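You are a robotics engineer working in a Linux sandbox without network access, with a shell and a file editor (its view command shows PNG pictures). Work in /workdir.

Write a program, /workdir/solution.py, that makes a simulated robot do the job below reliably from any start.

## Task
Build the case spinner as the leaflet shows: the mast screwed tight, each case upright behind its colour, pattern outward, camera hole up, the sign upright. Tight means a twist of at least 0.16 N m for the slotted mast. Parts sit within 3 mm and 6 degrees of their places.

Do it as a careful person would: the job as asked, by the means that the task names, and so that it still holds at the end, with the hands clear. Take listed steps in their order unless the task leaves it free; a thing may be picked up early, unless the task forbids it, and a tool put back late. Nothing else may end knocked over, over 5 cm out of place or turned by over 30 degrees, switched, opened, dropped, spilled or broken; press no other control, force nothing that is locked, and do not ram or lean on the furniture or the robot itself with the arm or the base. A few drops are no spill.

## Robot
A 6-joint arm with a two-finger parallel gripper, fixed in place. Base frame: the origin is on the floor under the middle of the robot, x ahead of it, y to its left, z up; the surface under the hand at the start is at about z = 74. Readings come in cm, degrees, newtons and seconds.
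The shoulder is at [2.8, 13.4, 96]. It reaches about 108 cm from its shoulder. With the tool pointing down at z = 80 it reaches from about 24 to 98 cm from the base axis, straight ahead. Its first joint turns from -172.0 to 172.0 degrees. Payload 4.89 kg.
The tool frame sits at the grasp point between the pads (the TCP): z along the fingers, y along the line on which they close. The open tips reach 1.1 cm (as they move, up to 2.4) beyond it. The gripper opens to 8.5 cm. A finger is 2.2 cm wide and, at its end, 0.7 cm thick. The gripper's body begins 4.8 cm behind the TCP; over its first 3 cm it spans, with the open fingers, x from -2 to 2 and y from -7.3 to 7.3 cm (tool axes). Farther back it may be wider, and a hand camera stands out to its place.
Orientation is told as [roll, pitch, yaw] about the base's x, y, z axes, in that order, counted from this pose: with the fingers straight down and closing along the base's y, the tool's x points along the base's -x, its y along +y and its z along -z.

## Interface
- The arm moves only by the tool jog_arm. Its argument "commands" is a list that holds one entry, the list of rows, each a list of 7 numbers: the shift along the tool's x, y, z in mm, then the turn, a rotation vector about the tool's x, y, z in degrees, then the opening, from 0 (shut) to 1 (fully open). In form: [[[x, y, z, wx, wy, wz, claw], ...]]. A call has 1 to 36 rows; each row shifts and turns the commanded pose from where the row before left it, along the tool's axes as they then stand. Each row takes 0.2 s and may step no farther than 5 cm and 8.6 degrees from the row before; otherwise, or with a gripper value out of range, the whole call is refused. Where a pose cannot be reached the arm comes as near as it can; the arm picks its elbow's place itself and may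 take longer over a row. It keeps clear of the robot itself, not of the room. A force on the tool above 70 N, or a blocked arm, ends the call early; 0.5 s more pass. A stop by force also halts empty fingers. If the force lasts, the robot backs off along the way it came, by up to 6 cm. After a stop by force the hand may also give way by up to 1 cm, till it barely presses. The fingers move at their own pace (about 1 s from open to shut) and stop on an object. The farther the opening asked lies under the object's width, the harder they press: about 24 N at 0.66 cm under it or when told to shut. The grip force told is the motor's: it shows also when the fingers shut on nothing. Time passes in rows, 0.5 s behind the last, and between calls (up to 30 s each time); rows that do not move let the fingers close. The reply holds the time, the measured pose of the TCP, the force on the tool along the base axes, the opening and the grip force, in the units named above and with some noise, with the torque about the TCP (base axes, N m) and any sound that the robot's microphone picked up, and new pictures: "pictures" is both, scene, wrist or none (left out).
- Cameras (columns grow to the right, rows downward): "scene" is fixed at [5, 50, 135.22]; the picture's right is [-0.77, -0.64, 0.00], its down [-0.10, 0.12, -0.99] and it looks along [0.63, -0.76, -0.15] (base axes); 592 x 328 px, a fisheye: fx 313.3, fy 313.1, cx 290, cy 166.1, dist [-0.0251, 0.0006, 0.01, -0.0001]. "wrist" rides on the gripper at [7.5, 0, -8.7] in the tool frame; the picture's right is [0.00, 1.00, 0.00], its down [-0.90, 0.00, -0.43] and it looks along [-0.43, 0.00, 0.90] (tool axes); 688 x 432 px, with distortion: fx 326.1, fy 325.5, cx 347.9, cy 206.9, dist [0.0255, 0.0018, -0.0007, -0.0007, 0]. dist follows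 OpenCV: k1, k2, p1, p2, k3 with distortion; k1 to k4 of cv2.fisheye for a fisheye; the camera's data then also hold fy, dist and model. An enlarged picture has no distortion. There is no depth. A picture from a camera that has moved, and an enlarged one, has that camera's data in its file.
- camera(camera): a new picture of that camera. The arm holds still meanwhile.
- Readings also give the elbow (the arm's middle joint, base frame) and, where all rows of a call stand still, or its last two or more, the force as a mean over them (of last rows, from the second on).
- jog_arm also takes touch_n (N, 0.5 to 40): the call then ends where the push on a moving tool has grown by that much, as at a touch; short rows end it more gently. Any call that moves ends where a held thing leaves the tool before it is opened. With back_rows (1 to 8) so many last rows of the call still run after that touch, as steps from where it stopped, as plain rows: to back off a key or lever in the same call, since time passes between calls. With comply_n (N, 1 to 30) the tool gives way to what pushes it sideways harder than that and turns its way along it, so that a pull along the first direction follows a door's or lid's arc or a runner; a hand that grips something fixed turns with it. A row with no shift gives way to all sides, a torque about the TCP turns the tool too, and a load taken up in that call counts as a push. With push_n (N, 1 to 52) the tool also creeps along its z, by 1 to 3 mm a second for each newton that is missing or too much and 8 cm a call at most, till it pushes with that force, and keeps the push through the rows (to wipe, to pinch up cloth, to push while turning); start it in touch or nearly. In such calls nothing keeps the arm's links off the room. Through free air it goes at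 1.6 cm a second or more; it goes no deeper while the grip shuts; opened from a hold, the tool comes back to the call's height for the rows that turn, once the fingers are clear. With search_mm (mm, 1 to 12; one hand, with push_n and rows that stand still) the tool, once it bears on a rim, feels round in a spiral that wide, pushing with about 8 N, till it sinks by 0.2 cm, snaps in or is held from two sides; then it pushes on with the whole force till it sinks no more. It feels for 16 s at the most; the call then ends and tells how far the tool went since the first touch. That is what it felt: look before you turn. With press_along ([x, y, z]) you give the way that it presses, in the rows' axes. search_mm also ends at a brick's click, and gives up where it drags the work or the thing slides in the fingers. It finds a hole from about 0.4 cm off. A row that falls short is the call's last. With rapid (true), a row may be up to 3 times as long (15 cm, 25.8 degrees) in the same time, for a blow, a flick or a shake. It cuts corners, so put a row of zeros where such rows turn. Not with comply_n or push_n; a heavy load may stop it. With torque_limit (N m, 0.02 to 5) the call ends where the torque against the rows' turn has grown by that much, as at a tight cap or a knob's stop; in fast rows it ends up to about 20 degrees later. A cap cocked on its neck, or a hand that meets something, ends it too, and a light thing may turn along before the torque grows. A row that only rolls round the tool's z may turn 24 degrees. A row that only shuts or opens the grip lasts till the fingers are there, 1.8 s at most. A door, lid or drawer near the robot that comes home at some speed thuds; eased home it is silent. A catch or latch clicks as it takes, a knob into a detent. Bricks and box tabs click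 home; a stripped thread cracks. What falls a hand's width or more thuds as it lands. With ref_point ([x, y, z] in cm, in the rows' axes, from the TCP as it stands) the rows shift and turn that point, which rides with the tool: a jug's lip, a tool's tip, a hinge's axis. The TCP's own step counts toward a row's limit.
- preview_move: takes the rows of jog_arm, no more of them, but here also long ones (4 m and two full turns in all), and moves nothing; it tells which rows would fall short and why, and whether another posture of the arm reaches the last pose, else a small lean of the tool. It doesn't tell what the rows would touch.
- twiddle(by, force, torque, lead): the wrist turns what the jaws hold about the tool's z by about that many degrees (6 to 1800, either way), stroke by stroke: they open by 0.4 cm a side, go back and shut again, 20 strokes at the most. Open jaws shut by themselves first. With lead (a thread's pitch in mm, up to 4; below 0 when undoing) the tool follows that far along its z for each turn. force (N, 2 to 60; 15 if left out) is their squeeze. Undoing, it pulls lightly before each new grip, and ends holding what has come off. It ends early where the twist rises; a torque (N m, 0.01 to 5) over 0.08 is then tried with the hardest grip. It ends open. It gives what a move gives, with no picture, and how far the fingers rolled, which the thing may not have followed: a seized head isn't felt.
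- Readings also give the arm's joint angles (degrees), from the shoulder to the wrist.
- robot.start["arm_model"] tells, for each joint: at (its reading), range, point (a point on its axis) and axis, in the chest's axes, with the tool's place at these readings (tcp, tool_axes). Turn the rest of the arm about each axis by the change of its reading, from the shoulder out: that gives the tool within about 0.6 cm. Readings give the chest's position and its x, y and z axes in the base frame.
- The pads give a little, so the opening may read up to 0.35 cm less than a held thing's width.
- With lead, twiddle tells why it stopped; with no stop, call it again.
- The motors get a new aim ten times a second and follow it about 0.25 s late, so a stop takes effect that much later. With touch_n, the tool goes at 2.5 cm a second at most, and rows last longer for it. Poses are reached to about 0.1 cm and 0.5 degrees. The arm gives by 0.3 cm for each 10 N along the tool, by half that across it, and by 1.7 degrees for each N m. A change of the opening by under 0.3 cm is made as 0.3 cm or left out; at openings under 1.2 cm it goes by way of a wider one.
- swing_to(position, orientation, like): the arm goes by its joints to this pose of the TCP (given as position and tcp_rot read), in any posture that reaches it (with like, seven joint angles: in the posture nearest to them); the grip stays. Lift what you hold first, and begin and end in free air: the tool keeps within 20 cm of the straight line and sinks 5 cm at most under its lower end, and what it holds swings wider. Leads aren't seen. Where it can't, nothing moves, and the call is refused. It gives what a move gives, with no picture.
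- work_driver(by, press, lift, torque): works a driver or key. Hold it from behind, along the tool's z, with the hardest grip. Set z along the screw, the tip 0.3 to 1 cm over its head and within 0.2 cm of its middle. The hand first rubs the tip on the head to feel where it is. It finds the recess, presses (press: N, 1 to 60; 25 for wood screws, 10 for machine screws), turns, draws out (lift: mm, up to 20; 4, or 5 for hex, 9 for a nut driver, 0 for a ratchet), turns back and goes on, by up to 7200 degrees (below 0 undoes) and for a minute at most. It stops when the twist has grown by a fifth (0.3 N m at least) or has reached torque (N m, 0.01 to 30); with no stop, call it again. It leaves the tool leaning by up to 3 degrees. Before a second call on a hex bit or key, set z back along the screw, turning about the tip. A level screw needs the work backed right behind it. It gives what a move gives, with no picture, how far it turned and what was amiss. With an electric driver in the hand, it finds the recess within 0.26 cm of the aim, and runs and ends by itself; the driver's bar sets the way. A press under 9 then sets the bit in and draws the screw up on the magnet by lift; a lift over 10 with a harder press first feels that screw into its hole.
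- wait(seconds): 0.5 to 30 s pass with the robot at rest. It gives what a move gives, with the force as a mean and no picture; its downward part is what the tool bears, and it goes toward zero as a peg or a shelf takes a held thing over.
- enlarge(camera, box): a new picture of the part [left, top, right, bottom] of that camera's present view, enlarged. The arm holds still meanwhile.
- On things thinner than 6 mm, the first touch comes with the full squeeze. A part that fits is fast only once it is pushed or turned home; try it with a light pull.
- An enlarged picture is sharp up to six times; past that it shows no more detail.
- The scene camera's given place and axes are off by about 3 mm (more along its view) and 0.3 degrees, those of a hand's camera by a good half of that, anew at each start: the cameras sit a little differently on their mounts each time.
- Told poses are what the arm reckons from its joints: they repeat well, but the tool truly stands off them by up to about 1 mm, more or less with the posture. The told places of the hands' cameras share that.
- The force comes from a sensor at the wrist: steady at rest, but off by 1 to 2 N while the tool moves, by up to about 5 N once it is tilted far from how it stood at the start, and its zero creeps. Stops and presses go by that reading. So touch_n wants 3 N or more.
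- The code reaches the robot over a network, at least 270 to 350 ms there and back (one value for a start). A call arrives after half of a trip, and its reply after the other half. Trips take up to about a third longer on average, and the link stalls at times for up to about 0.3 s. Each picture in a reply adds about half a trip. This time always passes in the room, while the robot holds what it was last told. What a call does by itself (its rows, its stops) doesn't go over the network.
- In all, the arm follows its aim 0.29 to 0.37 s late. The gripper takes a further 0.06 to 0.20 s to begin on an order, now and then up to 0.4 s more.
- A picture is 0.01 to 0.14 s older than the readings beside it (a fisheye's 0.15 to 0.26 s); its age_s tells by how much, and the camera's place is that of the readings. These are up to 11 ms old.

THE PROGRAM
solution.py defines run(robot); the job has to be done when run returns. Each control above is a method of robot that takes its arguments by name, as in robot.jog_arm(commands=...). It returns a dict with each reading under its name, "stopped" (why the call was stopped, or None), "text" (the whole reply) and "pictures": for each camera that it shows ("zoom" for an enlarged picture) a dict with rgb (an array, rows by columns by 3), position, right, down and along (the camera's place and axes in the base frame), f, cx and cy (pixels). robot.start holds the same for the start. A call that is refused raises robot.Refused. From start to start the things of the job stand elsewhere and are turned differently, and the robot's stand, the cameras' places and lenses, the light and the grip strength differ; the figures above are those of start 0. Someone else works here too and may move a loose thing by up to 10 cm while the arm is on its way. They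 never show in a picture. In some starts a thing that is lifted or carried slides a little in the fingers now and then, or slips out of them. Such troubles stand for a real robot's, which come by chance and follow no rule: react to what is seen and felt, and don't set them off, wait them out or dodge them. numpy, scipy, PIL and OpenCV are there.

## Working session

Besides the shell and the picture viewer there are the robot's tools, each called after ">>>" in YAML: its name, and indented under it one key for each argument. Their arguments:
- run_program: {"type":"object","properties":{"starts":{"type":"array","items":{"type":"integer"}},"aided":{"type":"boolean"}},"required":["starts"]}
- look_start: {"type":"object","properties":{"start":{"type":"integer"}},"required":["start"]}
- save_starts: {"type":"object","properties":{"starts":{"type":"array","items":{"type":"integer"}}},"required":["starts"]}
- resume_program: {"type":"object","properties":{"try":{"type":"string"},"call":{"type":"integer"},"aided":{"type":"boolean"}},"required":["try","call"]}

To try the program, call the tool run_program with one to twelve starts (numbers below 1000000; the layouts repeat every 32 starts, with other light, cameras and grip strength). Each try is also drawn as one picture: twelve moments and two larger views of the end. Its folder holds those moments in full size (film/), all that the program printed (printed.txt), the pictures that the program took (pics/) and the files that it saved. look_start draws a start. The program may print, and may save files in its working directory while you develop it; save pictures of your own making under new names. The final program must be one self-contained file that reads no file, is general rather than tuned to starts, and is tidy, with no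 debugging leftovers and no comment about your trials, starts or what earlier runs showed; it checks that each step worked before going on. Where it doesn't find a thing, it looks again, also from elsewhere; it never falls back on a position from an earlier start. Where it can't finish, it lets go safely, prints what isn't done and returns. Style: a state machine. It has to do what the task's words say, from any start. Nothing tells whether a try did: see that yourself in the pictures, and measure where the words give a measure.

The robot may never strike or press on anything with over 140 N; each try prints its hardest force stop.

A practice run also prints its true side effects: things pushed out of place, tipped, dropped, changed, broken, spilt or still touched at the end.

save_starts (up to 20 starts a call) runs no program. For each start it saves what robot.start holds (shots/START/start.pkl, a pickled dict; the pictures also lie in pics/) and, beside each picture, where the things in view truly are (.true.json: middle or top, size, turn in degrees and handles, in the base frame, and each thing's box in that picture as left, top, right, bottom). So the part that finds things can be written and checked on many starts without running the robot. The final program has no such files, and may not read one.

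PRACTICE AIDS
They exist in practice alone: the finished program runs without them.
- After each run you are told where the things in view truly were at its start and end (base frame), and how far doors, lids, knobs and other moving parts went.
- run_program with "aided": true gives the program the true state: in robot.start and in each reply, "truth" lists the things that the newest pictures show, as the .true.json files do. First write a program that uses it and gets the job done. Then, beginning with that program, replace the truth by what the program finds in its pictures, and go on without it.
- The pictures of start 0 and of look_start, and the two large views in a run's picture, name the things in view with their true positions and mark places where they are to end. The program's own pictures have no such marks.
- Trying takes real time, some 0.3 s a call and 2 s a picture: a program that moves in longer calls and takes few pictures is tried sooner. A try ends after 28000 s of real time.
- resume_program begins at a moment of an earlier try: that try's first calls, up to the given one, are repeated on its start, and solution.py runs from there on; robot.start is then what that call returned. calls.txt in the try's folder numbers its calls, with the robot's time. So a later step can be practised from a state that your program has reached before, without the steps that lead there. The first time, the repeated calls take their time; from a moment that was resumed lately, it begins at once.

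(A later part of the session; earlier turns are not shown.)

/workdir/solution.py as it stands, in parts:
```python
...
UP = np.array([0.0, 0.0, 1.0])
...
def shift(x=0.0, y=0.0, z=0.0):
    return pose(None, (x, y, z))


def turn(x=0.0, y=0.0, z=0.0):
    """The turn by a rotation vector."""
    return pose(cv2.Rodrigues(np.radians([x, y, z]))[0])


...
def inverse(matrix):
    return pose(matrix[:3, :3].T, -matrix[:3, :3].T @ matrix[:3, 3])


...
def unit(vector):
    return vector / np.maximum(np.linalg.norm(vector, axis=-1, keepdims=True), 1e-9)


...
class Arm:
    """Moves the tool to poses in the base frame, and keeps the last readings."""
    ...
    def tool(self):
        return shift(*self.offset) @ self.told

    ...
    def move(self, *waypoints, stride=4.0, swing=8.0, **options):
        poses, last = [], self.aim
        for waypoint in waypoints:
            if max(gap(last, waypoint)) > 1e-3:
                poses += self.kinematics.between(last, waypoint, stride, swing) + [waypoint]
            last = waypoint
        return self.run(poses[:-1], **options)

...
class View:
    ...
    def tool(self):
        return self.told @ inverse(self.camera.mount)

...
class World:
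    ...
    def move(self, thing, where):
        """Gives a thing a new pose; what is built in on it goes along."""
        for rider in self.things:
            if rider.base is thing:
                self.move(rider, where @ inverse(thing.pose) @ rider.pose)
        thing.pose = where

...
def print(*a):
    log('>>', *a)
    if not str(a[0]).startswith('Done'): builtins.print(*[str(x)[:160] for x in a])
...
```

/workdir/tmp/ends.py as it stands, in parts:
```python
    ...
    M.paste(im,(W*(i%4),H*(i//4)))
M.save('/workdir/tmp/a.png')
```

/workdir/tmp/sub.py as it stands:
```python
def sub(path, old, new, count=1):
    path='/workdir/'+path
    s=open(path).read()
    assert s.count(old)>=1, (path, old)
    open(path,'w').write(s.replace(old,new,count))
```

```bash
cd /workdir && cat tmp/lg.sh; for r in runs/032_*; do echo "== $r"; cut -c1-190 $r/log.txt | grep -v "^ *[0-9]* *[0-9.]* *\(look\|fit\)" | tail -n +2 | grep -E "LYING|PUSHED|Trouble|plan|height|PUSH|push|END|feel" ; done | head -120
```

```text
#!/bin/sh
# lg.sh RUN FROM TO : compact log
sed -n "${2:-1},${3:-200}p" /workdir/runs/$1*/log.txt | sed -E 's/ +/ /g; s/\[ /[/g; s/ \]/]/g; s/([^0-9])0\./\1./g; s/ cpu=[0-9]+//; s/jog_arm t=[0-9]+ //' | sed -E "s/,? ?'hardest press[^']*'//" | grep -vE '^ *\[[0-9]+\] \[\]$' | grep -v "^CHOOSE\|^REACH\|^CARRY\|^RELEASE\|^CHECK\|^START\|times; it has" | cut -c1-${4:-190}
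== runs/032_start352
LYING pink case on its back [68.   50.47 75.9 ] err [-0.   -0.13 -0.1 ] dyaw -0.5 tilt 89.5/9
PUSH call=50 t=133 cpu=27
PUSHED [-0.  0. 45.] pink case wanted [ 3.54 -3.54] got [ 0.8  -0.99 -0.54] 8.572550610445326
no plan
LYING orange case on its front [78.82 14.4  76.17] err [ 0.12 -0.   -0.03] dyaw 0.1 tilt 90.9/167
  plan DETOUR orange case cost=4.6 [4.15 2.35 8.92] 0.2
  height 0.02 off=[-0.09  0.12]
LYING blue case on its front [78.86 14.23 76.19] err [ 0.06 -0.07 -0.01] dyaw 0.2 tilt 90.3/167
  plan DETOUR blue case cost=4.6 [4.15 2.35 8.92] 0.2
  height 0.05 off=[-0.15  0.1 ]
END
== runs/032_start356
LYING sign on its front [55.1  31.48 74.98] err [-0.    0.18 -0.02] dyaw 179.8 tilt 90.0/90
PUSHED [-0.  0. 30.] sign wanted [ 1.5 -2.6] got [ 0.   -0.03 -0.  ] 179.99827481093615
  plan DETOUR sign cost=4.5 [-2.61 -2.11  3.  ] 6.0
  plan DETOUR sign cost=4.5 [2.61 2.11 3.  ] 6.0
>> Trouble in state TAKE: the sign slipped out of the fingers
  plan DETOUR sign cost=4.5 [ 2.61 -2.11  3.  ] 6.0
  height 0.06 off=[-0.03  0.03]
LYING pink case on its back [63.36 42.24 76.62] err [-0.04  0.04 -0.08] dyaw -0.5 tilt 78.9/10
  plan DETOUR pink case cost=4.7 [ 0.   -1.28  5.85] 8.5
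>> Trouble in state TAKE: the fingers met something on their way to the pink case
  plan DETOUR pink case cost=7.2 [ 0.   -1.28  5.85] 8.5
>> Trouble in state REACH: the pink case is not where it was
>> Trouble in state REACH: the orange case is not where it was
>> Trouble in state REACH: the blue case is not where it was
END
== runs/032_start359
LYING pink case on its back [68.51 28.17 76.51] err [-0.19 -0.13 -0.19] dyaw 0.1 tilt 78.4/10
no plan
LYING orange case on its front [78.23 24.04 77.54] err [-0.27 -0.16 -0.06] dyaw -0.2 tilt 92.3/168
  plan DETOUR orange case cost=4.9 [4.15 2.48 8.58] 0.2
  height 0.02 off=[0.04 0.05]
LYING blue case upright [78.59 19.14 81.76] err [-0.21 -0.26 -0.04] dyaw 0.1 tilt 20.0/110
END
== runs/032_start362
LYING sign on its front [65.3  -6.29 74.98] err [ 0.1   0.21 -0.02] dyaw 180.0 tilt 90.0/90
PUSHED [ -0.   0. -60.] sign wanted [ 1.5 -2.6] got [ 0.03 -0.04 -0.  ] 179.99709858649936
  plan DETOUR sign cost=1.5 [-0.2  -2.22  8.02] 0.0
  plan DETOUR sign cost=1.5 [0.19 2.22 8.02] 0.0
  plan DETOUR sign cost=1.5 [-0.2  -2.22  8.02] 0.0
PUSH call=61 t=162 cpu=29
LYING pink case on its back [84.01  5.8  75.35] err [ 0.01  0.2  -0.65] dyaw 0.3 tilt 90.0/8
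PUSHED [-20.   -34.64 -30.  ] pink case wanted [2.5  4.33] got [ 0.01 -0.1   0.55] 7.5646813066442045
no plan
LYING orange case on its front [77.5  29.   75.35] err [ 0.    0.2  -0.25] dyaw -0.4 tilt 90.0/177
  plan DETOUR orange case cost=5.1 [4.15 2.35 6.52] 0.2
  height 2.30 off=[ 0.28 -0.04]
  height 2.30 off=[ 0.3  -0.05]
  height 0.03 off=[ 0.31 -0.05]
LYING blue case on its front [77.31 29.01 75.36] err [ 0.01  0.11 -0.24] dyaw -0.5 tilt 90.0/178
  plan DETOUR blue case cost=5.1 [4.15 2.35 6.52] 0.2
  height 1.81 off=[0.12 0.01]
  height 1.90 off=[0.19 0.04]
  height -0.02 off=[0.31 0.  ]
END
```

```bash
cd /workdir && cat src/50_world.py && sed -n 1,200p src/30_hand.py | sed -n '95,194p'
```

```text
# --------------------------------------------------------------------------
# What is known of the table
# --------------------------------------------------------------------------

# How far a pose may be off, in shift and turn:
GUESSED = (1.5, 1.5, 0.6, 5.0, 5.0, 15.0)
LEVEL = (1.0, 1.0, 0.02, 0.1, 0.1, 10.0)        # standing flat on what is under it
IN_A_RACK = (1.0, 1.0, 0.02, 4.0, 0.1, 10.0)    # along its own axes
PROPPED = (0.4, 0.3, 0.02, 2.0, 0.1, 1.0)       # on edge between the fingers, along its own axes
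SEATED = (0.3, 0.3, 0.5, 3.0, 3.0, 3.0)
BUILT_IN = (0.15, 0.15, 0.02, 0.2, 0.2, 1.5)
ON_THE_POST = (0.3, 0.3, 0.02, 0.1, 0.1, 10.0)
AT_HAND = (0.3, 0.3, 0.03, 0.2, 0.2, 1.5)       # just seen from near by
GRIPPED = (0.15, 0.06, 0.04, 1.5, 0.5, 1.0)     # along the tool's axes
PINCHED = (0.3, 0.06, 0.3, 1.5, 1.0, 1.0)       # the same, for a part that was taken up as it had fallen
SLID = (0.8, 0.06, 0.8, 1.0, 8.0, 1.0)
WELL_SEEN = 0.5


class World:
    """The things that were found, and the means to find them."""

    def __init__(self, things=()):
        self.things = list(things)

    def every(self, kind):
        return [thing for thing in self.things if thing.kind is kind and not thing.is_lost]

    def the(self, kind):
        if not self.every(kind):
            raise Trouble(f'the {kind.name} is not in sight')
        return self.every(kind)[0]

    def loose(self, kind):
        return [thing for thing in self.every(kind) if thing.base is None]

    def missing(self):
        return [kind for kind, count in NEEDED.items() if len(self.every(kind)) < count]

    def move(self, thing, where):
        """Gives a thing a new pose; what is built in on it goes along."""
        for rider in self.things:
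            if rider.base is thing:
                self.move(rider, where @ inverse(thing.pose) @ rider.pose)
        thing.pose = where

    def floor(self, x, y, below=math.inf):
        """The height of what a thing would rest on, of the flat things that begin below some height."""
        height = np.full(np.shape(x), TABLE_TOP)
        for kind, top in ((MAT, MAT_THICKNESS), (FOOT, FOOT_TOP), (DISC, DISC_PLATE)):
            for thing in [thing for thing in self.every(kind) if thing.pose[2, 3] < below]:
                local = carry(inverse(thing.pose), np.stack([x, y, 0 * x + thing.pose[2, 3]], -1))
                local[..., 2] = kind.solids[0].centre[2]
                height = np.where(kind.solids[0].distance(local) < 0, np.maximum(height, thing.pose[2, 3] + top), height)
        return height

    def grounded(self, thing, spared):
        """The same thing as it would lie flat on what is under it."""
        flat = thing.levelled(thing.middle)
        lowest = carry(flat.pose, flat.kind.corners)[:, 2].min()
        under = World([other for other in self.things if other is not spared])
        return Thing(thing.kind, shift(z=under.floor(*flat.middle[:2], lowest + 0.6) - lowest) @ flat.pose)

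    def rack_for(self, thing):
        """The rack that an upright case or sign must be standing in, unless that is known already."""
        place, racks = carry(thing.pose, UP) - UP, self.every(thing.kind.rack)
        if (thing.kind.rack is None or thing.rest != 'upright' or place[2] > TABLE_TOP + 2
                or len(racks) == sum(kind.rack is thing.kind.rack for kind in NEEDED)
                or any(math.dist(rack.pose[:3, 3], place) < 4 for rack in racks)):
            return []
        return [Thing(thing.kind.rack, shift(*place) @ turn(z=heading(thing.pose[:3, 0])))]

    def fit(self, thing, views, spread, spared=None, **options):
        others = [other for other in self.things if not other.is_lost and other is not spared and other.kind is not MAT]
        return Fit(thing, views, others + self.rack_for(thing), spread, **options)

    def follow(self, thing, views, spread, least=WELL_SEEN, **options):
        """Brings the pose of a thing that is well seen up to date; tells whether the views show it near where it was."""
        fit = self.fit(thing, views, spread, **options)
        if fit.support >= WELL_SEEN:
            self.move(thing, fit.pose)
        return fit.support >= least

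    def follow_along(self, thing, view, span):
        """Finds a flat part that stands on edge up to a span along its own line; tells whether it is seen."""
        fits = [self.fit(Thing(thing.kind, thing.pose @ shift(x)), [view], PROPPED, thing, frame=thing.pose, reaches=(0.8, 0.4, 0.2, 0.1))
                for x in np.arange(-span, span + 0.1, 0.5)]
        best = max(fits, key=lambda fit: fit.support + fit.all_round)
        thing.pose = thing.pose @ shift((inverse(thing.pose) @ best.pose)[0, 3])
        return best.support > WELL_SEEN - 0.1

    def follow_spinner(self, views):
        """Brings the foot, with all that is built on it, and the disc's turn up to date; tells whether they are still there."""
        foot = self.the(FOOT)
        top = next((disc for disc in self.every(DISC) if disc.base), foot)
        holders = [Solid(carry(inverse(top.pose) @ holder.pose, solid.points), solid.paint)
                   for holder in self.every(HOLDER) if holder.base for solid in HOLDER.solids]
        whole = Kind('spinner', top.kind.solids + holders, top.kind.period)
        fit = self.fit(Thing(whole, top.pose), views, ON_THE_POST, top, reaches=(0.8, 0.4, 0.2, 0.12))
        if fit.support < WELL_SEEN + 0.15:
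            hull = Hull(views, top.middle - 14, top.middle + 14, lambda x, y: 0 * x + top.pose[2, 3], [])
            fits = [self.fit(Thing(whole, guess), views, ON_THE_POST, top) for guess in hull.guesses(top.kind, top.kind.rests['upright'], 2)]
            fit = max([fit] + [other for other in fits if other.support > fit.support + 0.1], key=lambda fit: fit.support)
        if fit.support >= WELL_SEEN:
            self.move(foot, shift(*(fit.pose - top.pose)[:2, 3]) @ foot.pose)
            self.move(top, top.pose @ turn(z=heading((inverse(top.pose) @ fit.pose)[:3, 0])))
        return not fit.is_refuted

    def settle(self, thing, views, spared=None, **options):
        """Fits a guess to views; one that all but rests flat on what is under it is taken to do so."""
        spared = spared or thing
        fit = self.fit(thing, views, GUESSED, spared, **options)
        flat = self.grounded(fit.thing, spared)
        distance, angle = math.dist(flat.middle, fit.thing.middle), gap(flat.pose, fit.pose)[1]
        if angle > 25 or distance > (2.2 if flat.is_on_edge else 1.2) or (flat.is_on_edge and flat.footing[2, 3] > TABLE_TOP + 1):
            return fit
        if flat.is_on_edge:
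            level = self.fit(flat, views, IN_A_RACK, spared, frame=flat.footing, reaches=(1.2, 0.8, 0.4, 0.2))
        else:
            level = self.fit(flat, views, LEVEL, spared, reaches=(0.8, 0.4, 0.2))
        leeway = 0.25 if thing.kind is MAST or (distance < 0.35 and angle < 4) else 0.13
        return level if level.support > fit.support - leeway else fit

    def recognise(self, thing, views):
        """Fits a thing anew; a holder or a flat part looks much the same when it is turned over, so it is tried each way round."""
        fits = [self.settle(guess, views, thing) for guess in (thing.flips() if thing.kind.props else [thing])]
        return max(fits, key=lambda fit: fit.support + (mark_clarity(fit.thing, views) if thing.kind.rack else 0.0))

    def is_taken(self, thing):
        """Tells whether another part is known to be in this one's place."""
        body = carry(thing.pose, thing.kind.body)
        return any((other.distance(body) < 0.05).mean() > (0.12 if other.kind is thing.kind else 0.45)
                   for kind in NEEDED for other in self.every(kind) if math.dist(other.middle, thing.middle) < 20)

    def search(self, kind, views, low, high, least=WELL_SEEN):
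        """Adds the things of a kind that are missing and that the views show over an area."""
        wanted = NEEDED.get(kind, 1) - len(self.every(kind))
        screens = [thing for thing in self.things if thing.kind not in (MAT, FOOT, DISC) and not thing.is_lost]
        hull = Hull(views, low, high, self.floor, screens)
        fits = []
        for rank, attitude in enumerate([*kind.rests.values(), *kind.props[:None if wanted == 1 else 6]]):
            guesses = [Thing(kind, guess) for guess in hull.guesses(kind, attitude, 3 + (1 if rank else 3) * wanted)]
            fits += [self.settle(guess, views, reaches=(1.5, 0.8, 0.4, 0.2)) for guess in guesses]
            fits = [fit for fit in fits if kind is not SIGN or cover(fit.thing, kind.body, views) > 0.3]
            if wanted == 1 and any(fit.support > 0.8 and not self.is_taken(fit.thing) for fit in fits):
                break
        for _ in range(wanted):
            fits = [fit for fit in fits if fit.support > least - 0.15 and not self.is_taken(fit.thing)]
            fits = [self.settle(fit.thing, views, reaches=(0.5, 0.2)) for fit in fits]
            best = max(fits, key=lambda fit: fit.support, default=None)
            if best is None or best.support < least:
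                break
            fits.remove(best)
            self.add(self.recognise(best.thing, views).thing)

    def add(self, thing):
        lost = [other for other in self.things if other.kind is thing.kind and other.is_lost]
        if lost:
            self.things.remove(min(lost, key=lambda other: math.dist(other.middle, thing.middle)))
        self.things += [thing] + self.rack_for(thing)

    def search_table(self, kinds, views, least=WELL_SEEN):
        """Searches the mat and the table round it; twice, since a part that is found explains what it hides."""
        middle = self.the(MAT).middle[:2]
        for kind in kinds * 2:
            if kind in self.missing():
                self.search(kind, views, middle - (27, 56), middle + (19.5, 56), least)

    def find_peg(self, views):
        """Adds the peg that the mast stands on or has fallen from; that one shows as a speck of wood near it."""
        for mast in self.every(MAST):
            if mast.rest == 'upright':
                self.things.append(Thing(MAST_PEG, mast.pose))
                continue
            x, y = np.mgrid[-9:9:0.1, -9:9:0.1] + mast.middle[:2, None, None]
            tops = np.stack([x, y, self.floor(x, y) + 0.9], -1)
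            wood = np.mean([sample(view.paint('wood'), view.project(tops)) for view in views], axis=0)
            specks = cv2.blur(wood, (3, 3)) - 2 * cv2.blur(wood, (25, 25))
            for case in [thing for thing in self.things if thing.kind.rack]:
                specks *= case.distance(tops) > 2
            if specks.max() > 0.12:
                self.things.append(Thing(MAST_PEG, shift(*tops.reshape(-1, 3)[specks.argmax()] - 0.9 * UP)))

    def is_gone(self, thing, views):
        """Tells whether views should show a thing plainly and do not."""
        views = [view for view in views if math.dist(thing.middle, view.eye[:3, 3]) < 50
                 and view.shows(view.project(carry(thing.pose, thing.kind.corners))).mean() > 0.8]
        return self.fit(thing, views, SEATED, reaches=(0.5, 0.25)).is_refuted

    def check_loose_things(self, views):
        for thing in [thing for kind in NEEDED if kind is not FOOT for thing in self.loose(kind)]:
            thing.is_lost = self.is_gone(thing, views)
        z_axis = tool[:3, 2]
        lean = unit(np.cross(-UP, z_axis)) * angle_between(-UP, z_axis)
        yaw = heading(-(turn(*-lean) @ tool)[:3, 0])
        expected = heading(tool[:3, 3] - self.hand * z_axis - self.origin) - 12 - self.solve(tool[None])[1][0]
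        return np.array([lean[0], lean[1], expected + wrap(yaw - expected)])

    def between(self, a, b, stride, swing):
        """Poses on the straight way from a to b, without a, at most a stride and a swing apart; it starts and ends gently."""
        first, last = self.attitude(a), self.attitude(b)
        count = math.ceil(max(math.dist(a[:3, 3], b[:3, 3]) / stride, np.linalg.norm(last - first) / swing))
        steps = [0.35, *[1.0] * max(0, count - 1), 0.5, 0.15] if count > 1 else [1.0]
        poses = []
        for share in np.cumsum(steps) / sum(steps):
            attitude = first + share * (last - first)
            poses.append(tool_pose(a[:3, 3] + share * (b[:3, 3] - a[:3, 3]), attitude[2], attitude[:2]))
        return poses


class Arm:
    """Moves the tool to poses in the base frame, and keeps the last readings."""

    def __init__(self, robot):
        self.robot = robot
        self.reading = robot.start
        self.kinematics = Kinematics(robot.start)
        self.offset = np.zeros(3)
        self.aim = self.tool
        self.opening = FULL_OPENING

    @property
    def told(self):
        axes = Rotation.from_euler('xyz', self.reading['tcp_rot'], degrees=True).as_matrix()
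        return pose(axes @ POINTING_DOWN, self.reading['position'])

    @property
    def tool(self):
        return shift(*self.offset) @ self.told

    @property
    def width(self):
        return self.reading['width']

    @property
    def force(self):
        return np.array(self.reading['wrist_force'])

    def agree_with(self, tool):
        """Counts further moves from where the camera's data put the tool."""
        self.offset = (tool - self.told)[:3, 3]
        self.aim = pose(self.aim[:3, :3], tool[:3, 3])

    def call(self, control, **arguments):
        """Runs a control that moves the tool by itself, and gives its reply's text."""
        self.reading = getattr(self.robot, control)(**arguments)
        self.aim = self.tool
        return self.reading['text']

    def run(self, poses, **options):
        """Goes through poses that lie a row apart; tells why it was stopped, if it was."""
        for first in range(0, len(poses), 36):
            batch, rows, begin = poses[first:first + 36], [], self.aim
            for before, after in zip([begin] + batch, batch):
                step = inverse(before) @ after
                rows.append([*map(float, 10 * step[:3, 3]), *map(float, rotation_vector(step[:3, :3])),
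                             self.opening / FULL_OPENING])
            self.reading = self.robot.jog_arm(commands=[rows], pictures='none', **options)
            self.aim, text = batch[-1], self.reading['text']
            if "row's line" in text:
                way = unit(self.aim[:3, 3] - begin[:3, 3])
                self.aim = shift(*way * ((self.tool - self.aim)[:3, 3] @ way)) @ self.aim
            distance, angle = gap(self.aim, self.tool)
            is_free = np.linalg.norm(self.force) < 5
            if 'the measured one' in text or distance > 1.5 or (is_free and (distance > 0.45 or angle > 1.2)):
                self.aim = self.tool
            if self.reading['stopped'] or 'stopped in row' in text or 'out of reach' in text:
                return self.reading['stopped'] or text
        return None

    def move(self, *waypoints, stride=4.0, swing=8.0, **options):
        poses, last = [], self.aim
        for waypoint in waypoints:
            if max(gap(last, waypoint)) > 1e-3:
                poses += self.kinematics.between(last, waypoint, stride, swing) + [waypoint]
            last = waypoint
        return self.run(poses[:-1], **options)

    def feel(self, *waypoints, force, stride=0.4):
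        """Goes through poses, but no farther than a touch; tells whether it was stopped."""
        return self.move(*waypoints, stride=stride, swing=2.0, touch_n=force) is not None

    def press_down(self, force, search):
        """Feels round for a hole, at most so many mm off, and pushes what is held down into it."""
        row = [0.0] * 6 + [self.opening / FULL_OPENING]
        self.call('jog_arm', commands=[[row] * 3], pictures='none', push_n=force, search_mm=search,
                  press_along=(-self.aim[2, :3]).tolist())

    def set_opening(self, width):
        if min(width, FULL_OPENING) != self.opening:
            self.opening = min(width, FULL_OPENING)
            self.run([self.aim])
```

```bash
cd /workdir && n=$(grep -n "LYING pink" runs/032_start356/log.txt | cut -d: -f1); sh tmp/lg.sh 032_start356 $n $((n+45)) 200; echo; n=$(grep -n "LYING pink" runs/032_start352/log.txt | cut -d: -f1); sh tmp/lg.sh 032_start352 $n $((n+22)) 200; echo; n=$(grep -n "LYING sign" runs/032_start362/log.txt | cut -d: -f1); sh tmp/lg.sh 032_start362 $n $((n+70)) 200
```

```text
LYING pink case on its back [63.36 42.24 76.62] err [-.04 .04 -.08] dyaw -.5 tilt 78.9/10
 plan DETOUR pink case cost=4.7 [. -1.28 5.85] 8.5
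 fit[118] pink case SEATED s=.90 n=190 d=[.02 -.02 .] r=[-.1 -. .2] err [-.01 .09 -.02] dyaw -.5 tilt 80.0/10
 at pick: err [-.03 .08 -.03] dyaw -.6 tilt 80.0/10
TAKE call=118 t=322
 [120] p=[64.31, 40.96, 77.9] F=[-1.5, -.5, -.3] w=8.55 stopped in row 20: TOUCH 
>> Trouble in state TAKE: the fingers met something on their way to the pink case
RECOVER call=120 t=330
 plan DETOUR pink case cost=7.2 [. -1.28 5.85] 8.5
>> Trouble in state REACH: the pink case is not where it was
RECOVER call=125 t=341
SEARCH call=125 t=341
 missing [] cam [-.05 -.01 .02] [.02 .05 .1]
>> Trouble in state REACH: the orange case is not where it was
RECOVER call=149 t=416
>> Trouble in state REACH: the blue case is not where it was
RECOVER call=153 t=425
END

LYING pink case on its back [68. 50.47 75.9] err [-. -.13 -.1] dyaw -.5 tilt 89.5/9
 fit[50] pink case SEATED s=.84 n=214 d=[-. . -.] r=[.1 -.2 -.1] err [-.05 -.15 -.03] dyaw -.3 tilt 89.8/9
PUSH call=50 t=133
 [53] p=[62.49, 58.61, 77.08] F=[1.1, -.3, .8] w=.0 
 [54] p=[63.8, 57.26, 77.25] F=[1.4, -1.1, 1.9] w=.0 stopped in row 6: TOUCH 
SEARCH call=56 t=147
 missing [] cam [-.04 -.13 .29] [-.34 .04 -.16]
PUSHED [-. . 45.] pink case wanted [3.54 -3.54] got [.8 -.99 -.54] 8.572550610445326
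no plan
 fit[67] orange case SEATED s=.88 n=155 d=[-.01 -.04 .05] r=[-.2 -.3 .2] err [.19 -.06 -.03] dyaw .4 tilt 2.4/92
 at pick: err [.21 -.1 -.07] dyaw .2 tilt 2.6/92
TAKE call=67 t=183
 [70] p=[80.64, 32.85, 89.18] F=[-1.0, .5, -1.6] w=3.16 
 fit[71] orange case AT_HAND s=.86 n=213 d=[-.02 -.01 .] r=[. -. -.3] err [.19 -.08 -.07] dyaw -.1 tilt 2.6/92
 width 1.12
SEARCH call=77 t=212
 missing [] cam [-.04 -.13 .29] [-.34 .04 -.16]
LYING orange case on its front [78.82 14.4 76.17] err [.12 -. -.03] dyaw .1 tilt 90.9/167
 plan DETOUR orange case cost=4.6 [4.15 2.35 8.92] .2
 fit[88] orange case SEATED s=.90 n=191 d=[.02 -.14 -.02] r=[-.4 -.1 -1.4] err [.03 -.25 .02] dyaw .3 tilt 89.2/167

LYING sign on its front [65.3 -6.29 74.98] err [.1 .21 -.02] dyaw 180.0 tilt 90.0/90
 fit[49] sign SEATED s=.71 n=176 d=[-.03 .18 -.1] r=[1.6 -.2 .1] err [.14 .07 -.13] dyaw -.0 tilt 88.4/90
PUSHED [-. . -60.] sign wanted [1.5 -2.6] got [.03 -.04 -.] 179.99709858649936
 plan DETOUR sign cost=1.5 [-.2 -2.22 8.02] .0
 fit[53] sign SEATED s=.72 n=177 d=[.04 -.18 -.1] r=[-1.6 .2 .1] err [.11 .09 -.12] dyaw -180.0 tilt 88.4/90
 plan DETOUR sign cost=1.5 [.19 2.22 8.02] .0
 fit[57] sign SEATED s=.70 n=176 d=[-.02 .17 -.09] r=[1.6 -.2 .1] err [.12 .06 -.12] dyaw -.1 tilt 88.4/90
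 plan DETOUR sign cost=1.5 [-.2 -2.22 8.02] .0
 fit[61] sign SEATED s=.70 n=177 d=[-.03 .17 -.08] r=[1.6 -.1 .] err [.12 .07 -.12] dyaw -.0 tilt 88.4/90
PUSH call=61 t=162
 [64] p=[62.67, -1.95, 77.13] F=[-.1, .1, .3] w=.0 
 [65] p=[63.35, -3.17, 77.14] F=[.3, -.4, .2] w=.0 stopped in row 6: TOUCH 
SEARCH call=67 t=177
 missing [] cam [.05 -.13 -.03] [-.04 .01 -.13]
 fit[78] pink case SEATED s=.88 n=132 d=[.01 -.08 -.02] r=[-.3 -.2 -.3] err [.1 .15 -.1] dyaw -.3 tilt 1.9/93
 at pick: err [.13 .14 -.08] dyaw .1 tilt 2.2/93
TAKE call=78 t=201
 [81] p=[85.6, -10.19, 89.72] F=[.1, .1, .4] w=3.17 
 fit[82] pink case AT_HAND s=.86 n=202 d=[.02 . -.01] r=[.1 . .] err [.13 .12 -.09] dyaw .1 tilt 2.3/93
 width 1.15
SEARCH call=88 t=230
 missing [] cam [.05 -.13 -.03] [-.04 .01 -.13]
LYING pink case on its back [84.01 5.8 75.35] err [.01 .2 -.65] dyaw .3 tilt 90.0/8
 fit[99] pink case SEATED s=.83 n=149 d=[.13 .02 -.03] r=[.2 -.2 .5] err [.12 .07 -.11] dyaw .2 tilt 89.9/8
PUSHED [-20. -34.64 -30.] pink case wanted [2.5 4.33] got [.01 -.1 .55] 7.5646813066442045
no plan
 fit[103] orange case SEATED s=.90 n=160 d=[.03 -.04 .01] r=[-.1 -.5 .3] err [.11 .14 -.07] dyaw .4 tilt 2.7/93
 at pick: err [.14 .11 -.08] dyaw .1 tilt 2.8/93
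TAKE call=103 t=276
 [106] p=[85.48, 22.96, 89.18] F=[-.9, -.9, -2.7] w=3.17 
 fit[107] orange case AT_HAND s=.83 n=209 d=[-.01 . -.] r=[.1 -. -.4] err [.13 .13 -.08] dyaw -.2 tilt 2.9/93
 width 1.12
SEARCH call=113 t=307
 missing [] cam [.05 -.13 -.03] [-.04 .01 -.13]
LYING orange case on its front [77.5 29. 75.35] err [. .2 -.25] dyaw -.4 tilt 90.0/177
 plan DETOUR orange case cost=5.1 [4.15 2.35 6.52] .2
 fit[124] orange case SEATED s=.92 n=182 d=[-. .04 -.] r=[-.2 .1 1.8] err [.04 .1 -.18] dyaw .1 tilt 89.7/177
 at pick: err [.05 .1 -.25] dyaw .0 tilt 90.0/177
TAKE call=124 t=342
 [127] p=[73.36, 27.78, 77.62] F=[.0, -.3, 2.5] w=2.23 
 fit[128] orange case AT_HAND s=.75 n=96 d=[-. .02 .01] r=[. .6 -.] err [-.03 .11 -.23] dyaw .6 tilt 90.0/178
 width .14
LOWER call=132 t=368
 grip[133] w=.14 firm .78 d=[.21 -.01 -.24] r=[-.3 -.9 .1] | slid .78 d=[.26 -. -.24] r=[-.2 -1.4 -.1] | true [.14 -.04 -.28] tilt 88
 grip[135] w=.14 firm .79 d=[.21 -.01 -.24] r=[-.3 -.9 .1] | slid .79 d=[.26 -. -.24] r=[-.3 -1.4 -.1] | true [.16 -.06 -.22] tilt 89
 [137] p=[84.07, 30.81, 83.52] F=[-2.4, -.9, .8] w=.14 stopped in row 28: TOUCH 
 height 2.30 off=[.28 -.04]
 grip[138] w=.14 firm .70 d=[.28 -.01 -.06] r=[-.2 -.5 .6] | slid .70 d=[.29 -.01 -.25] r=[-.3 -1.3 -.2] | true [.15 -.07 -.26] tilt 89
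 height 2.30 off=[.3 -.05]
 [139] p=[84.04, 30.83, 81.23] F=[-1.9, -1.8, .7] w=.14 stopped in row 3: it sank and bears again, or is held from two sides ['the tool went since the first touch: [-.01, -.03, -2.28]']
 height .03 off=[.31 -.05]
 fit[147] blue case SEATED s=.94 n=134 d=[-.04 -.03 -.08] r=[-.1 .1 .1] err [.08 .14 -.16] dyaw .5 tilt 2.8/93
 at pick: err [.09 .11 -.08] dyaw .3 tilt 3.0/93
TAKE call=147 t=399
 [150] p=[85.4, 34.99, 89.21] F=[-.8, -.8, -2.3] w=3.13 
 fit[151] blue case AT_HAND s=.93 n=158 d=[-.17 -.02 -.] r=[. -. -.7] err [.07 .28 -.09] dyaw -.4 tilt 3.0/93
 width 1.12
SEARCH call=158 t=432
 missing [] cam [.05 -.13 -.03] [-.04 .01 -.13]
LYING blue case on its front [77.31 29.01 75.36] err [.01 .11 -.24] dyaw -.5 tilt 90.0/178
```

```bash
cd /workdir && grep -n "def flips" -A8 src/*.py; grep -n "def mark_clarity" -B1 -A22 src/40_sight.py; grep -n "CASE_HALF" src/20_parts.py | head -3; grep -n "SIGN = " -A4 src/20_parts.py; cat tmp/mk.py; cat dev/resume.py | cut -c1-200 | head -50; sed -n 60,68p runs/032_start362/calls.txt
```

```text
src/20_parts.py:166:    def flips(self):
src/20_parts.py-167-        """The thing as it is, and turned over about each of its axes, unless that stands it on its head."""
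src/20_parts.py-168-        middle = shift(*self.kind.centre)
src/20_parts.py-169-        poses = [self.pose @ middle @ flip @ inverse(middle) for flip in (turn(), turn(z=180), turn(x=180), turn(y=180))]
src/20_parts.py-170-        return [Thing(self.kind, where) for i, where in enumerate(poses) if i == 0 or where[2, 2] > -0.9]
src/20_parts.py-171-
src/20_parts.py-172-    def levelled(self, pivot):
src/20_parts.py-173-        """The same thing, tilted about a point to lie exactly as its way of resting has it."""
src/20_parts.py-174-        if self.kind is MAST and self.rest == 'lying':
375-
376:def mark_clarity(part, views):
377-    """How plainly the views show a flat part's mark: it lacks the part's paint, and differs from the face round it."""
378-    kind, odd, count = part.kind, 0.0, 1.0
379-    around = np.mgrid[-0.75:0.75:11j, 0:0:1j, 1.45:1.88:6j].reshape(3, -1).T * kind.half + kind.mark[0] * (0, 1, 0)
380-    for view in views:
381-        pixels = (view.project(carry(part.pose, points)) for points in (kind.mark, around))
382-        mark, face = (np.log(sample(view.rgb, at[None])[0][view.shows(at)] + 10) for at in pixels)
383-        if len(face) > 10:
384-            facing = abs(unit(part.middle - view.eye[:3, 3]) @ part.pose[:3, 1])
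385-            odd += facing * ramp(np.linalg.norm(mark - np.median(face, 0), axis=1), 0.2, 0.5).sum()
386-            count += facing * len(mark)
387-    return odd / count - cover(part, kind.mark, views)
388-
389-
390-def slot_heading(view, top):
391-    """The direction of the slot across the mast's top: along it the brightness changes least."""
392-    along, across = np.mgrid[-1:1:81j, -0.9:0.9:91j]
393-    spots, light = np.stack([along, across, 0 * along], -1), np.log(view.rgb.mean(-1) + 10)
394-    headings = np.arange(0, 180, 0.25)
395-    profiles = [sample(light, view.project(carry(top @ turn(z=angle), spots))).mean(0) for angle in headings]
396-    strengths = np.square(np.diff(profiles)).sum(1)
397-    best = headings[strengths.argmax()]
398-    offsets = wrap(2 * (headings - best)) / 2
14:CASE_HALF, CASE_HEIGHT, CASE_WALL = 4.25, 14.9, 0.2
81:            x = side * (CASE_HALF - 1.1 + (1.1 - inset) * np.cos(arc))
120:SIGN = Kind('sign', [box((-5.49, 5.49), (-0.19, 0.19), (0, SIGN_HEIGHT - 0.02), 'paper'),
121-                     box((-5.5, 5.5), (-0.2, 0.2), (SIGN_HEIGHT - 0.02, SIGN_HEIGHT), 'white', is_hard=False)],
122-            180, BOX_RESTS, SIGN_RACK, SIGN_BAND)
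123-NEEDED = {FOOT: 1, DISC: 1, **{case: 1 for case in CASES.values()}, HOLDER: 4, MAST: 1, SIGN: 1, RING: 1, COLLAR: 1}
124-
"""mk.py RUN:CALL:TAG[:PRELUDE] ...: writes dev/resume.py"""
import sys,pickle,base64,os
out=[]
for a in sys.argv[1:]:
    run,call,tag,*pre=a.split(':'); call=int(call); S=[]
    with open(f'/workdir/runs/{run}/snaps.pkl','rb') as f:
        while True:
            try: S.append(pickle.load(f))
            except EOFError: break
    s=[s for s in S if s['call']==call and s['tag']==tag]
    if not s: print([(s['call'],s['tag']) for s in S if abs(s['call']-call)<12]); continue
    s=s[0]; st=S[0].get('start')
    if st is None:
        st=pickle.load(open(f"/workdir/shots/{run.split('start')[1]}/start.pkl",'rb'))
        st={k:v for k,v in st.items() if k not in('truth',)}
        st['pictures']={c:{k:v for k,v in p.items() if k!='rgb'} for c,p in st['pictures'].items()}
    s['start']=st; s['pre']=pre; out.append(s)
open('/workdir/dev/resume.py','w').write('RESUME = %r\n'%base64.b64encode(pickle.dumps(out)).decode())
RESUME = 'gASVnlcAAAAAAABdlCh9lCiMA3RhZ5SMBWxvd2VylIwEY2FsbJRNZQGMBnRoaW5nc5RdlCgojANtYXSUjBZudW1weS5fY29yZS5tdWx0aWFycmF5lIwMX3JlY29uc3RydWN0lJOUjAVudW1weZSMB25kYXJyYXmUk5RLAIWUQwFilIeUUpQoSwFLBEsEhp
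60 161.7 s jog_arm
61 162.1 s camera
62 164.9 s jog_arm
63 167.3 s jog_arm
64 170.9 s jog_arm
65 172.9 s jog_arm
66 174.7 s jog_arm
67 176.8 s jog_arm
68 179.8 s jog_arm
```

```bash
cd /workdir && cat > dev/x4.py <<'E'

def run(robot):
    arm = Arm(robot); arm.opening = 0.0
    way = unit(np.array([0.5, -0.866, 0]))
    def where():
        t = [t for t in robot.camera(camera='wrist')['truth'] if 'sign' in t['name']]
        return t and t[0]['middle']
    print('start', arm.tool[:3, 3].round(2), where())
    for rise in (0, 0.25):
        for i in range(7):
            why = arm.move(shift(*0.3 * way + 0.3 * rise * UP * (i > 2 or 0)) @ arm.aim, stride=0.15, touch_n=25)
            print(rise, i, arm.tool[:3, 3].round(2), arm.force, why)
        print(where())
        z = robot.start['position'][2] + 0.05 - arm.aim[2, 3]
        arm.move(shift(*-0.6 * way) @ arm.aim, shift(*-0.6 * way + z * UP) @ arm.aim)
    for stride in (0.1, 0.5):
        why = arm.move(shift(*3 * way) @ arm.aim, stride=stride, touch_n=25)
        print('long', stride, arm.tool[:3, 3].round(2), arm.force, why, where(), arm.reading['text'][-200:])
E
python build.py && cat dev/x4.py >> solution.py; python - <<'E'
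import sys; sys.path.insert(0,'/workdir/tmp')
from sub import sub
sub('src/20_parts.py','''        """The thing as it is, and turned over about each of its axes, unless that stands it on its head."""
        middle = shift(*self.kind.centre)
        poses = [self.pose @ middle @ flip @ inverse(middle) for flip in (turn(), turn(z=180), turn(x=180), turn(y=180))]
''','''        """The thing as it is, and turned over in each way that makes a difference, unless that stands it on its head."""
        middle, flips = shift(*self.kind.centre), (turn(), turn(x=180), turn(z=180), turn(y=180))
        poses = [self.pose @ middle @ flip @ inverse(middle) for flip in flips[:self.kind.period // 90]]
''')
E
grep -n "period" src/*.py | cut -c1-170
```

```text
src/20_parts.py:33:    def __init__(self, name, solids, period=360, rests=None, rack=None, mark=None, lying_looks=None):
src/20_parts.py:34:        self.name, self.solids, self.period, self.rack, self.mark = name, solids, period, rack, mark
src/20_parts.py:169:        poses = [self.pose @ middle @ flip @ inverse(middle) for flip in flips[:self.kind.period // 90]]
src/40_sight.py:255:    if thing.kind.period == 0:
src/40_sight.py:358:        for yaw in np.arange(0, max(kind.period, 1) if attitude[2, 2] == 1 else 360, min(15.0, 90 / kind.radius)):
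src/50_world.py:100:        whole = Kind('spinner', top.kind.solids + holders, top.kind.period)
```

>>> resume_program:
  try: "032_start362"
  call: 64
  aided: true

```text
start 362: the program crashed; ended at 172 s after 1 calls; force stops 0; side effects: none; picture: runs/033_start362/film.png
truly, at the start (base frame, cm): wide bearing ring middle [60.1, 15.4, 75.2], turned -137.0 degrees; small collar middle [71.0, 20.0, 75.2], turned -90.0 degrees; case holder middle [54.6, 10.4, 77.0], turned -90.0 degrees; orange flower case middle [85.8, 26.5, 82.3], turned -90.0 degrees; case holder middle [62.1, -22.6, 77.8], turned -116.0 degrees; green star case middle [85.8, -25.5, 82.3], turned -90.0 degrees; case holder middle [55.2, -8.5, 77.0], turned -106.0 degrees; blue dragon case middle [85.8, 38.5, 82.3], turned -90.0 degrees; case holder middle [70.0, -25.5, 77.8], turned -90.0 degrees; pink dotted case middle [85.8, -13.5, 82.3], turned -90.0 degrees; spinner disc middle [65.0, 36.2, 76.1], turned 20.0 degrees; shop sign middle [78.0, -21.5, 77.8], turned -90.0 degrees; slotted mast middle [78.0, -7.5, 82.7], turned -90.0 degrees
truly, at the end (base frame, cm): orange flower case middle [85.8, 26.5, 82.3], turned -90.0 degrees; case holder middle [62.1, -22.6, 77.8], turned -116.0 degrees; green star case middle [85.8, -25.5, 82.3], turned -90.0 degrees; case holder middle [55.2, -8.5, 77.0], turned -106.0 degrees; blue dragon case middle [85.8, 38.5, 82.3], turned -90.0 degrees; case holder middle [70.0, -25.5, 77.8], turned -90.0 degrees; pink dotted case middle [85.8, -13.5, 82.3], turned -90.0 degrees; spinner disc middle [65.0, 36.2, 76.1], turned 20.0 degrees; shop sign middle [65.2, -6.5, 75.0], turned 28.0 degrees; slotted mast middle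 [78.0, -7.5, 82.7], turned -90.0 degrees; spinner foot middle [74.5, 6.5, 78.4], turned -90.0 degrees; spinner work mat middle [74.5, 6.5, 75.6], turned -90.0 degrees; leaflet middle [104.0, 6.5, 87.3], turned -90.0 degrees
Traceback (most recent call last):
  File "solution.py", line 2126, in run
    print('start', arm.tool[:3, 3].round(2), where())
                                             ~~~~~^^
  File "solution.py", line 2125, in where
    return t and t[0]['middle']
                 ~~~~^^^^^^^^^^
KeyError: 'middle'
```

```bash
cd /workdir && sed -i "s/return t and t\[0\]\['middle'\]/return t and {k: v for k, v in t[0].items() if k in ('top', 'middle', 'centre', 'turn', 'at')}/" dev/x4.py && sed -n 1,25p dev/truth.py | cut -c1-160 && python build.py && cat dev/x4.py >> solution.py && sed -n 166,170p src/20_parts.py && ls runs | tail -3
```

```text
def truth_thing(t):
    """Thing from a truth record (dev only)"""
    n, c, yaw, tilt = t['name'], np.array(t['centre'], float), t.get('yaw', 0), t.get('tilt', 0)
    if n == 'spinner foot': return Thing(FOOT, shift(c[0], c[1], 74.8))
    if n == 'spinner work mat': return Thing(MAT, shift(c[0], c[1], 74.0))
    kind = {'wide bearing ring': RING, 'small collar': COLLAR, 'spinner disc': DISC, 'slotted mast': MAST, 'case holder': HOLDER, 'shop sign': SIGN}.get(n)
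    if n.endswith(' case'):
        kind = CASES[n.split()[0]]; R = turn(z=yaw) @ turn(x=tilt - 90)
    elif kind is None: return None
    elif kind is DISC: R = turn(z=yaw + 90)
    else: R = turn(z=yaw)
    return Thing(kind, shift(*c) @ R @ shift(*-kind.centre)) if (tilt < 3 or n.endswith(' case')) else None

TRUE_NAMES = {'ring': 'wide bearing ring', 'collar': 'small collar', 'disc': 'spinner disc', 'spinner': 'spinner disc', 'mast': 'slotted mast', 'holder': 'case 
def nearest_truth(thing, truth):
    c = [t for t in truth if t['name'] == TRUE_NAMES.get(thing.kind.name)]
    return min(c, key=lambda t: math.dist(t['centre'], thing.middle)) if c else None
    def flips(self):
        """The thing as it is, and turned over in each way that makes a difference, unless that stands it on its head."""
        middle, flips = shift(*self.kind.centre), (turn(), turn(x=180), turn(z=180), turn(y=180))
        poses = [self.pose @ middle @ flip @ inverse(middle) for flip in flips[:self.kind.period // 90]]
        return [Thing(self.kind, where) for i, where in enumerate(poses) if i == 0 or where[2, 2] > -0.9]
032_start359
032_start362
033_start362
```

>>> resume_program:
  try: "032_start362"
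  call: 64
  aided: true

```text
start 362: the program ran to its end; ended at 217 s after 23 calls; force stops 0; side effects: none; picture: runs/034_start362/film.png
truly, at the start (base frame, cm): wide bearing ring middle [60.1, 15.4, 75.2], turned -137.0 degrees; small collar middle [71.0, 20.0, 75.2], turned -90.0 degrees; case holder middle [54.6, 10.4, 77.0], turned -90.0 degrees; orange flower case middle [85.8, 26.5, 82.3], turned -90.0 degrees; case holder middle [62.1, -22.6, 77.8], turned -116.0 degrees; green star case middle [85.8, -25.5, 82.3], turned -90.0 degrees; case holder middle [55.2, -8.5, 77.0], turned -106.0 degrees; blue dragon case middle [85.8, 38.5, 82.3], turned -90.0 degrees; case holder middle [70.0, -25.5, 77.8], turned -90.0 degrees; pink dotted case middle [85.8, -13.5, 82.3], turned -90.0 degrees; spinner disc middle [65.0, 36.2, 76.1], turned 20.0 degrees; shop sign middle [78.0, -21.5, 77.8], turned -90.0 degrees; slotted mast middle [78.0, -7.5, 82.7], turned -90.0 degrees
truly, at the end (base frame, cm): orange flower case middle [85.7, 26.5, 82.3], turned -90.0 degrees; case holder middle [62.1, -22.6, 77.8], turned -116.0 degrees; green star case middle [85.7, -25.5, 82.3], turned -90.0 degrees; case holder middle [55.2, -8.5, 77.0], turned -106.0 degrees; blue dragon case middle [85.7, 38.5, 82.3], turned -90.0 degrees; case holder middle [70.0, -25.5, 77.8], turned -90.0 degrees; pink dotted case middle [85.7, -13.5, 82.3], turned -90.0 degrees; spinner disc middle [65.0, 36.2, 76.1], turned 20.0 degrees; shop sign middle [69.1, -13.2, 75.0], turned 30.0 degrees; slotted mast middle [78.0, -7.5, 82.7], turned -90.0 degrees; spinner foot middle [74.5, 6.5, 78.4], turned -90.0 degrees; spinner work mat middle [74.5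, 6.5, 75.6], turned -90.0 degrees; leaflet middle [104.0, 6.5, 87.3], turned -90.0 degrees
start [62.67 -1.96 77.14] {'centre': [65.2, -6.5, 75.0]}
0 0 [62.84 -2.22 77.17] [-0.4  0.2 -0.1] None
0 1 [62.99 -2.47 77.17] [0.5 0.3 0. ] None
0 2 [63.08 -2.74 77.12] [-0.2  1.5  1.4] None
0 3 [63.23 -2.98 77.14] [-0.2  0.4  0.1] None
0 4 [63.37 -3.25 77.11] [0.1 0.1 0. ] None
0 5 [63.55 -3.51 77.15] [ 0.2  0.5 -0.3] None
0 6 [63.71 -3.73 77.15] [ 0.1  0.6 -0.2] None
{'centre': [65.7, -7.4, 75.0]}
0.25 0 [63.51 -3.45 77.14] [-0.1  0.   0. ] None
0.25 1 [63.68 -3.71 77.16] [ 0.   0.4 -0.5] None
0.25 2 [63.88 -3.96 77.16] [-0.1  0.  -0.2] None
0.25 3 [63.98 -4.23 77.27] [-0.3  0.4  0.1] None
0.25 4 [64.11 -4.48 77.32] [0.1 0.2 0. ] None
0.25 5 [64.29 -4.75 77.44] [-0.2  0.1 -0.8] None
0.25 6 [64.44 -4.97 77.41] [-0.1  0.  -0.3] None
{'centre': [66.5, -8.6, 75.0]}
long 0.1 [65.59 -7.05 77.2 ] [-0.2  0.3  0.1] None {'centre': [67.7, -10.7, 75.0]} .9, 90.0, 40.4]
elbow: [28.2, -7.21, 131.51]
joints allow a turn about the tool's z of: [130.0, -210.0]
chest position: [0.0, 0.0, 96.0]
chest axes: [[1.0, 0.0, 0.0], [0.0, 1.0, 0.0], [0.0, 0.0, 1.0]]
long 0.5 [67.06 -9.62 77.2 ] [-0.3  0.5 -0.6] None {'centre': [69.1, -13.2, 75.0]} 8.3, 90.0, 38.6]
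elbow: [29.0, -8.29, 130.8]
joints allow a turn about the tool's z of: [130.0, -210.0]
chest position: [0.0, 0.0, 96.0]
chest axes: [[1.0, 0.0, 0.0], [0.0, 1.0, 0.0], [0.0, 0.0, 1.0]]
```

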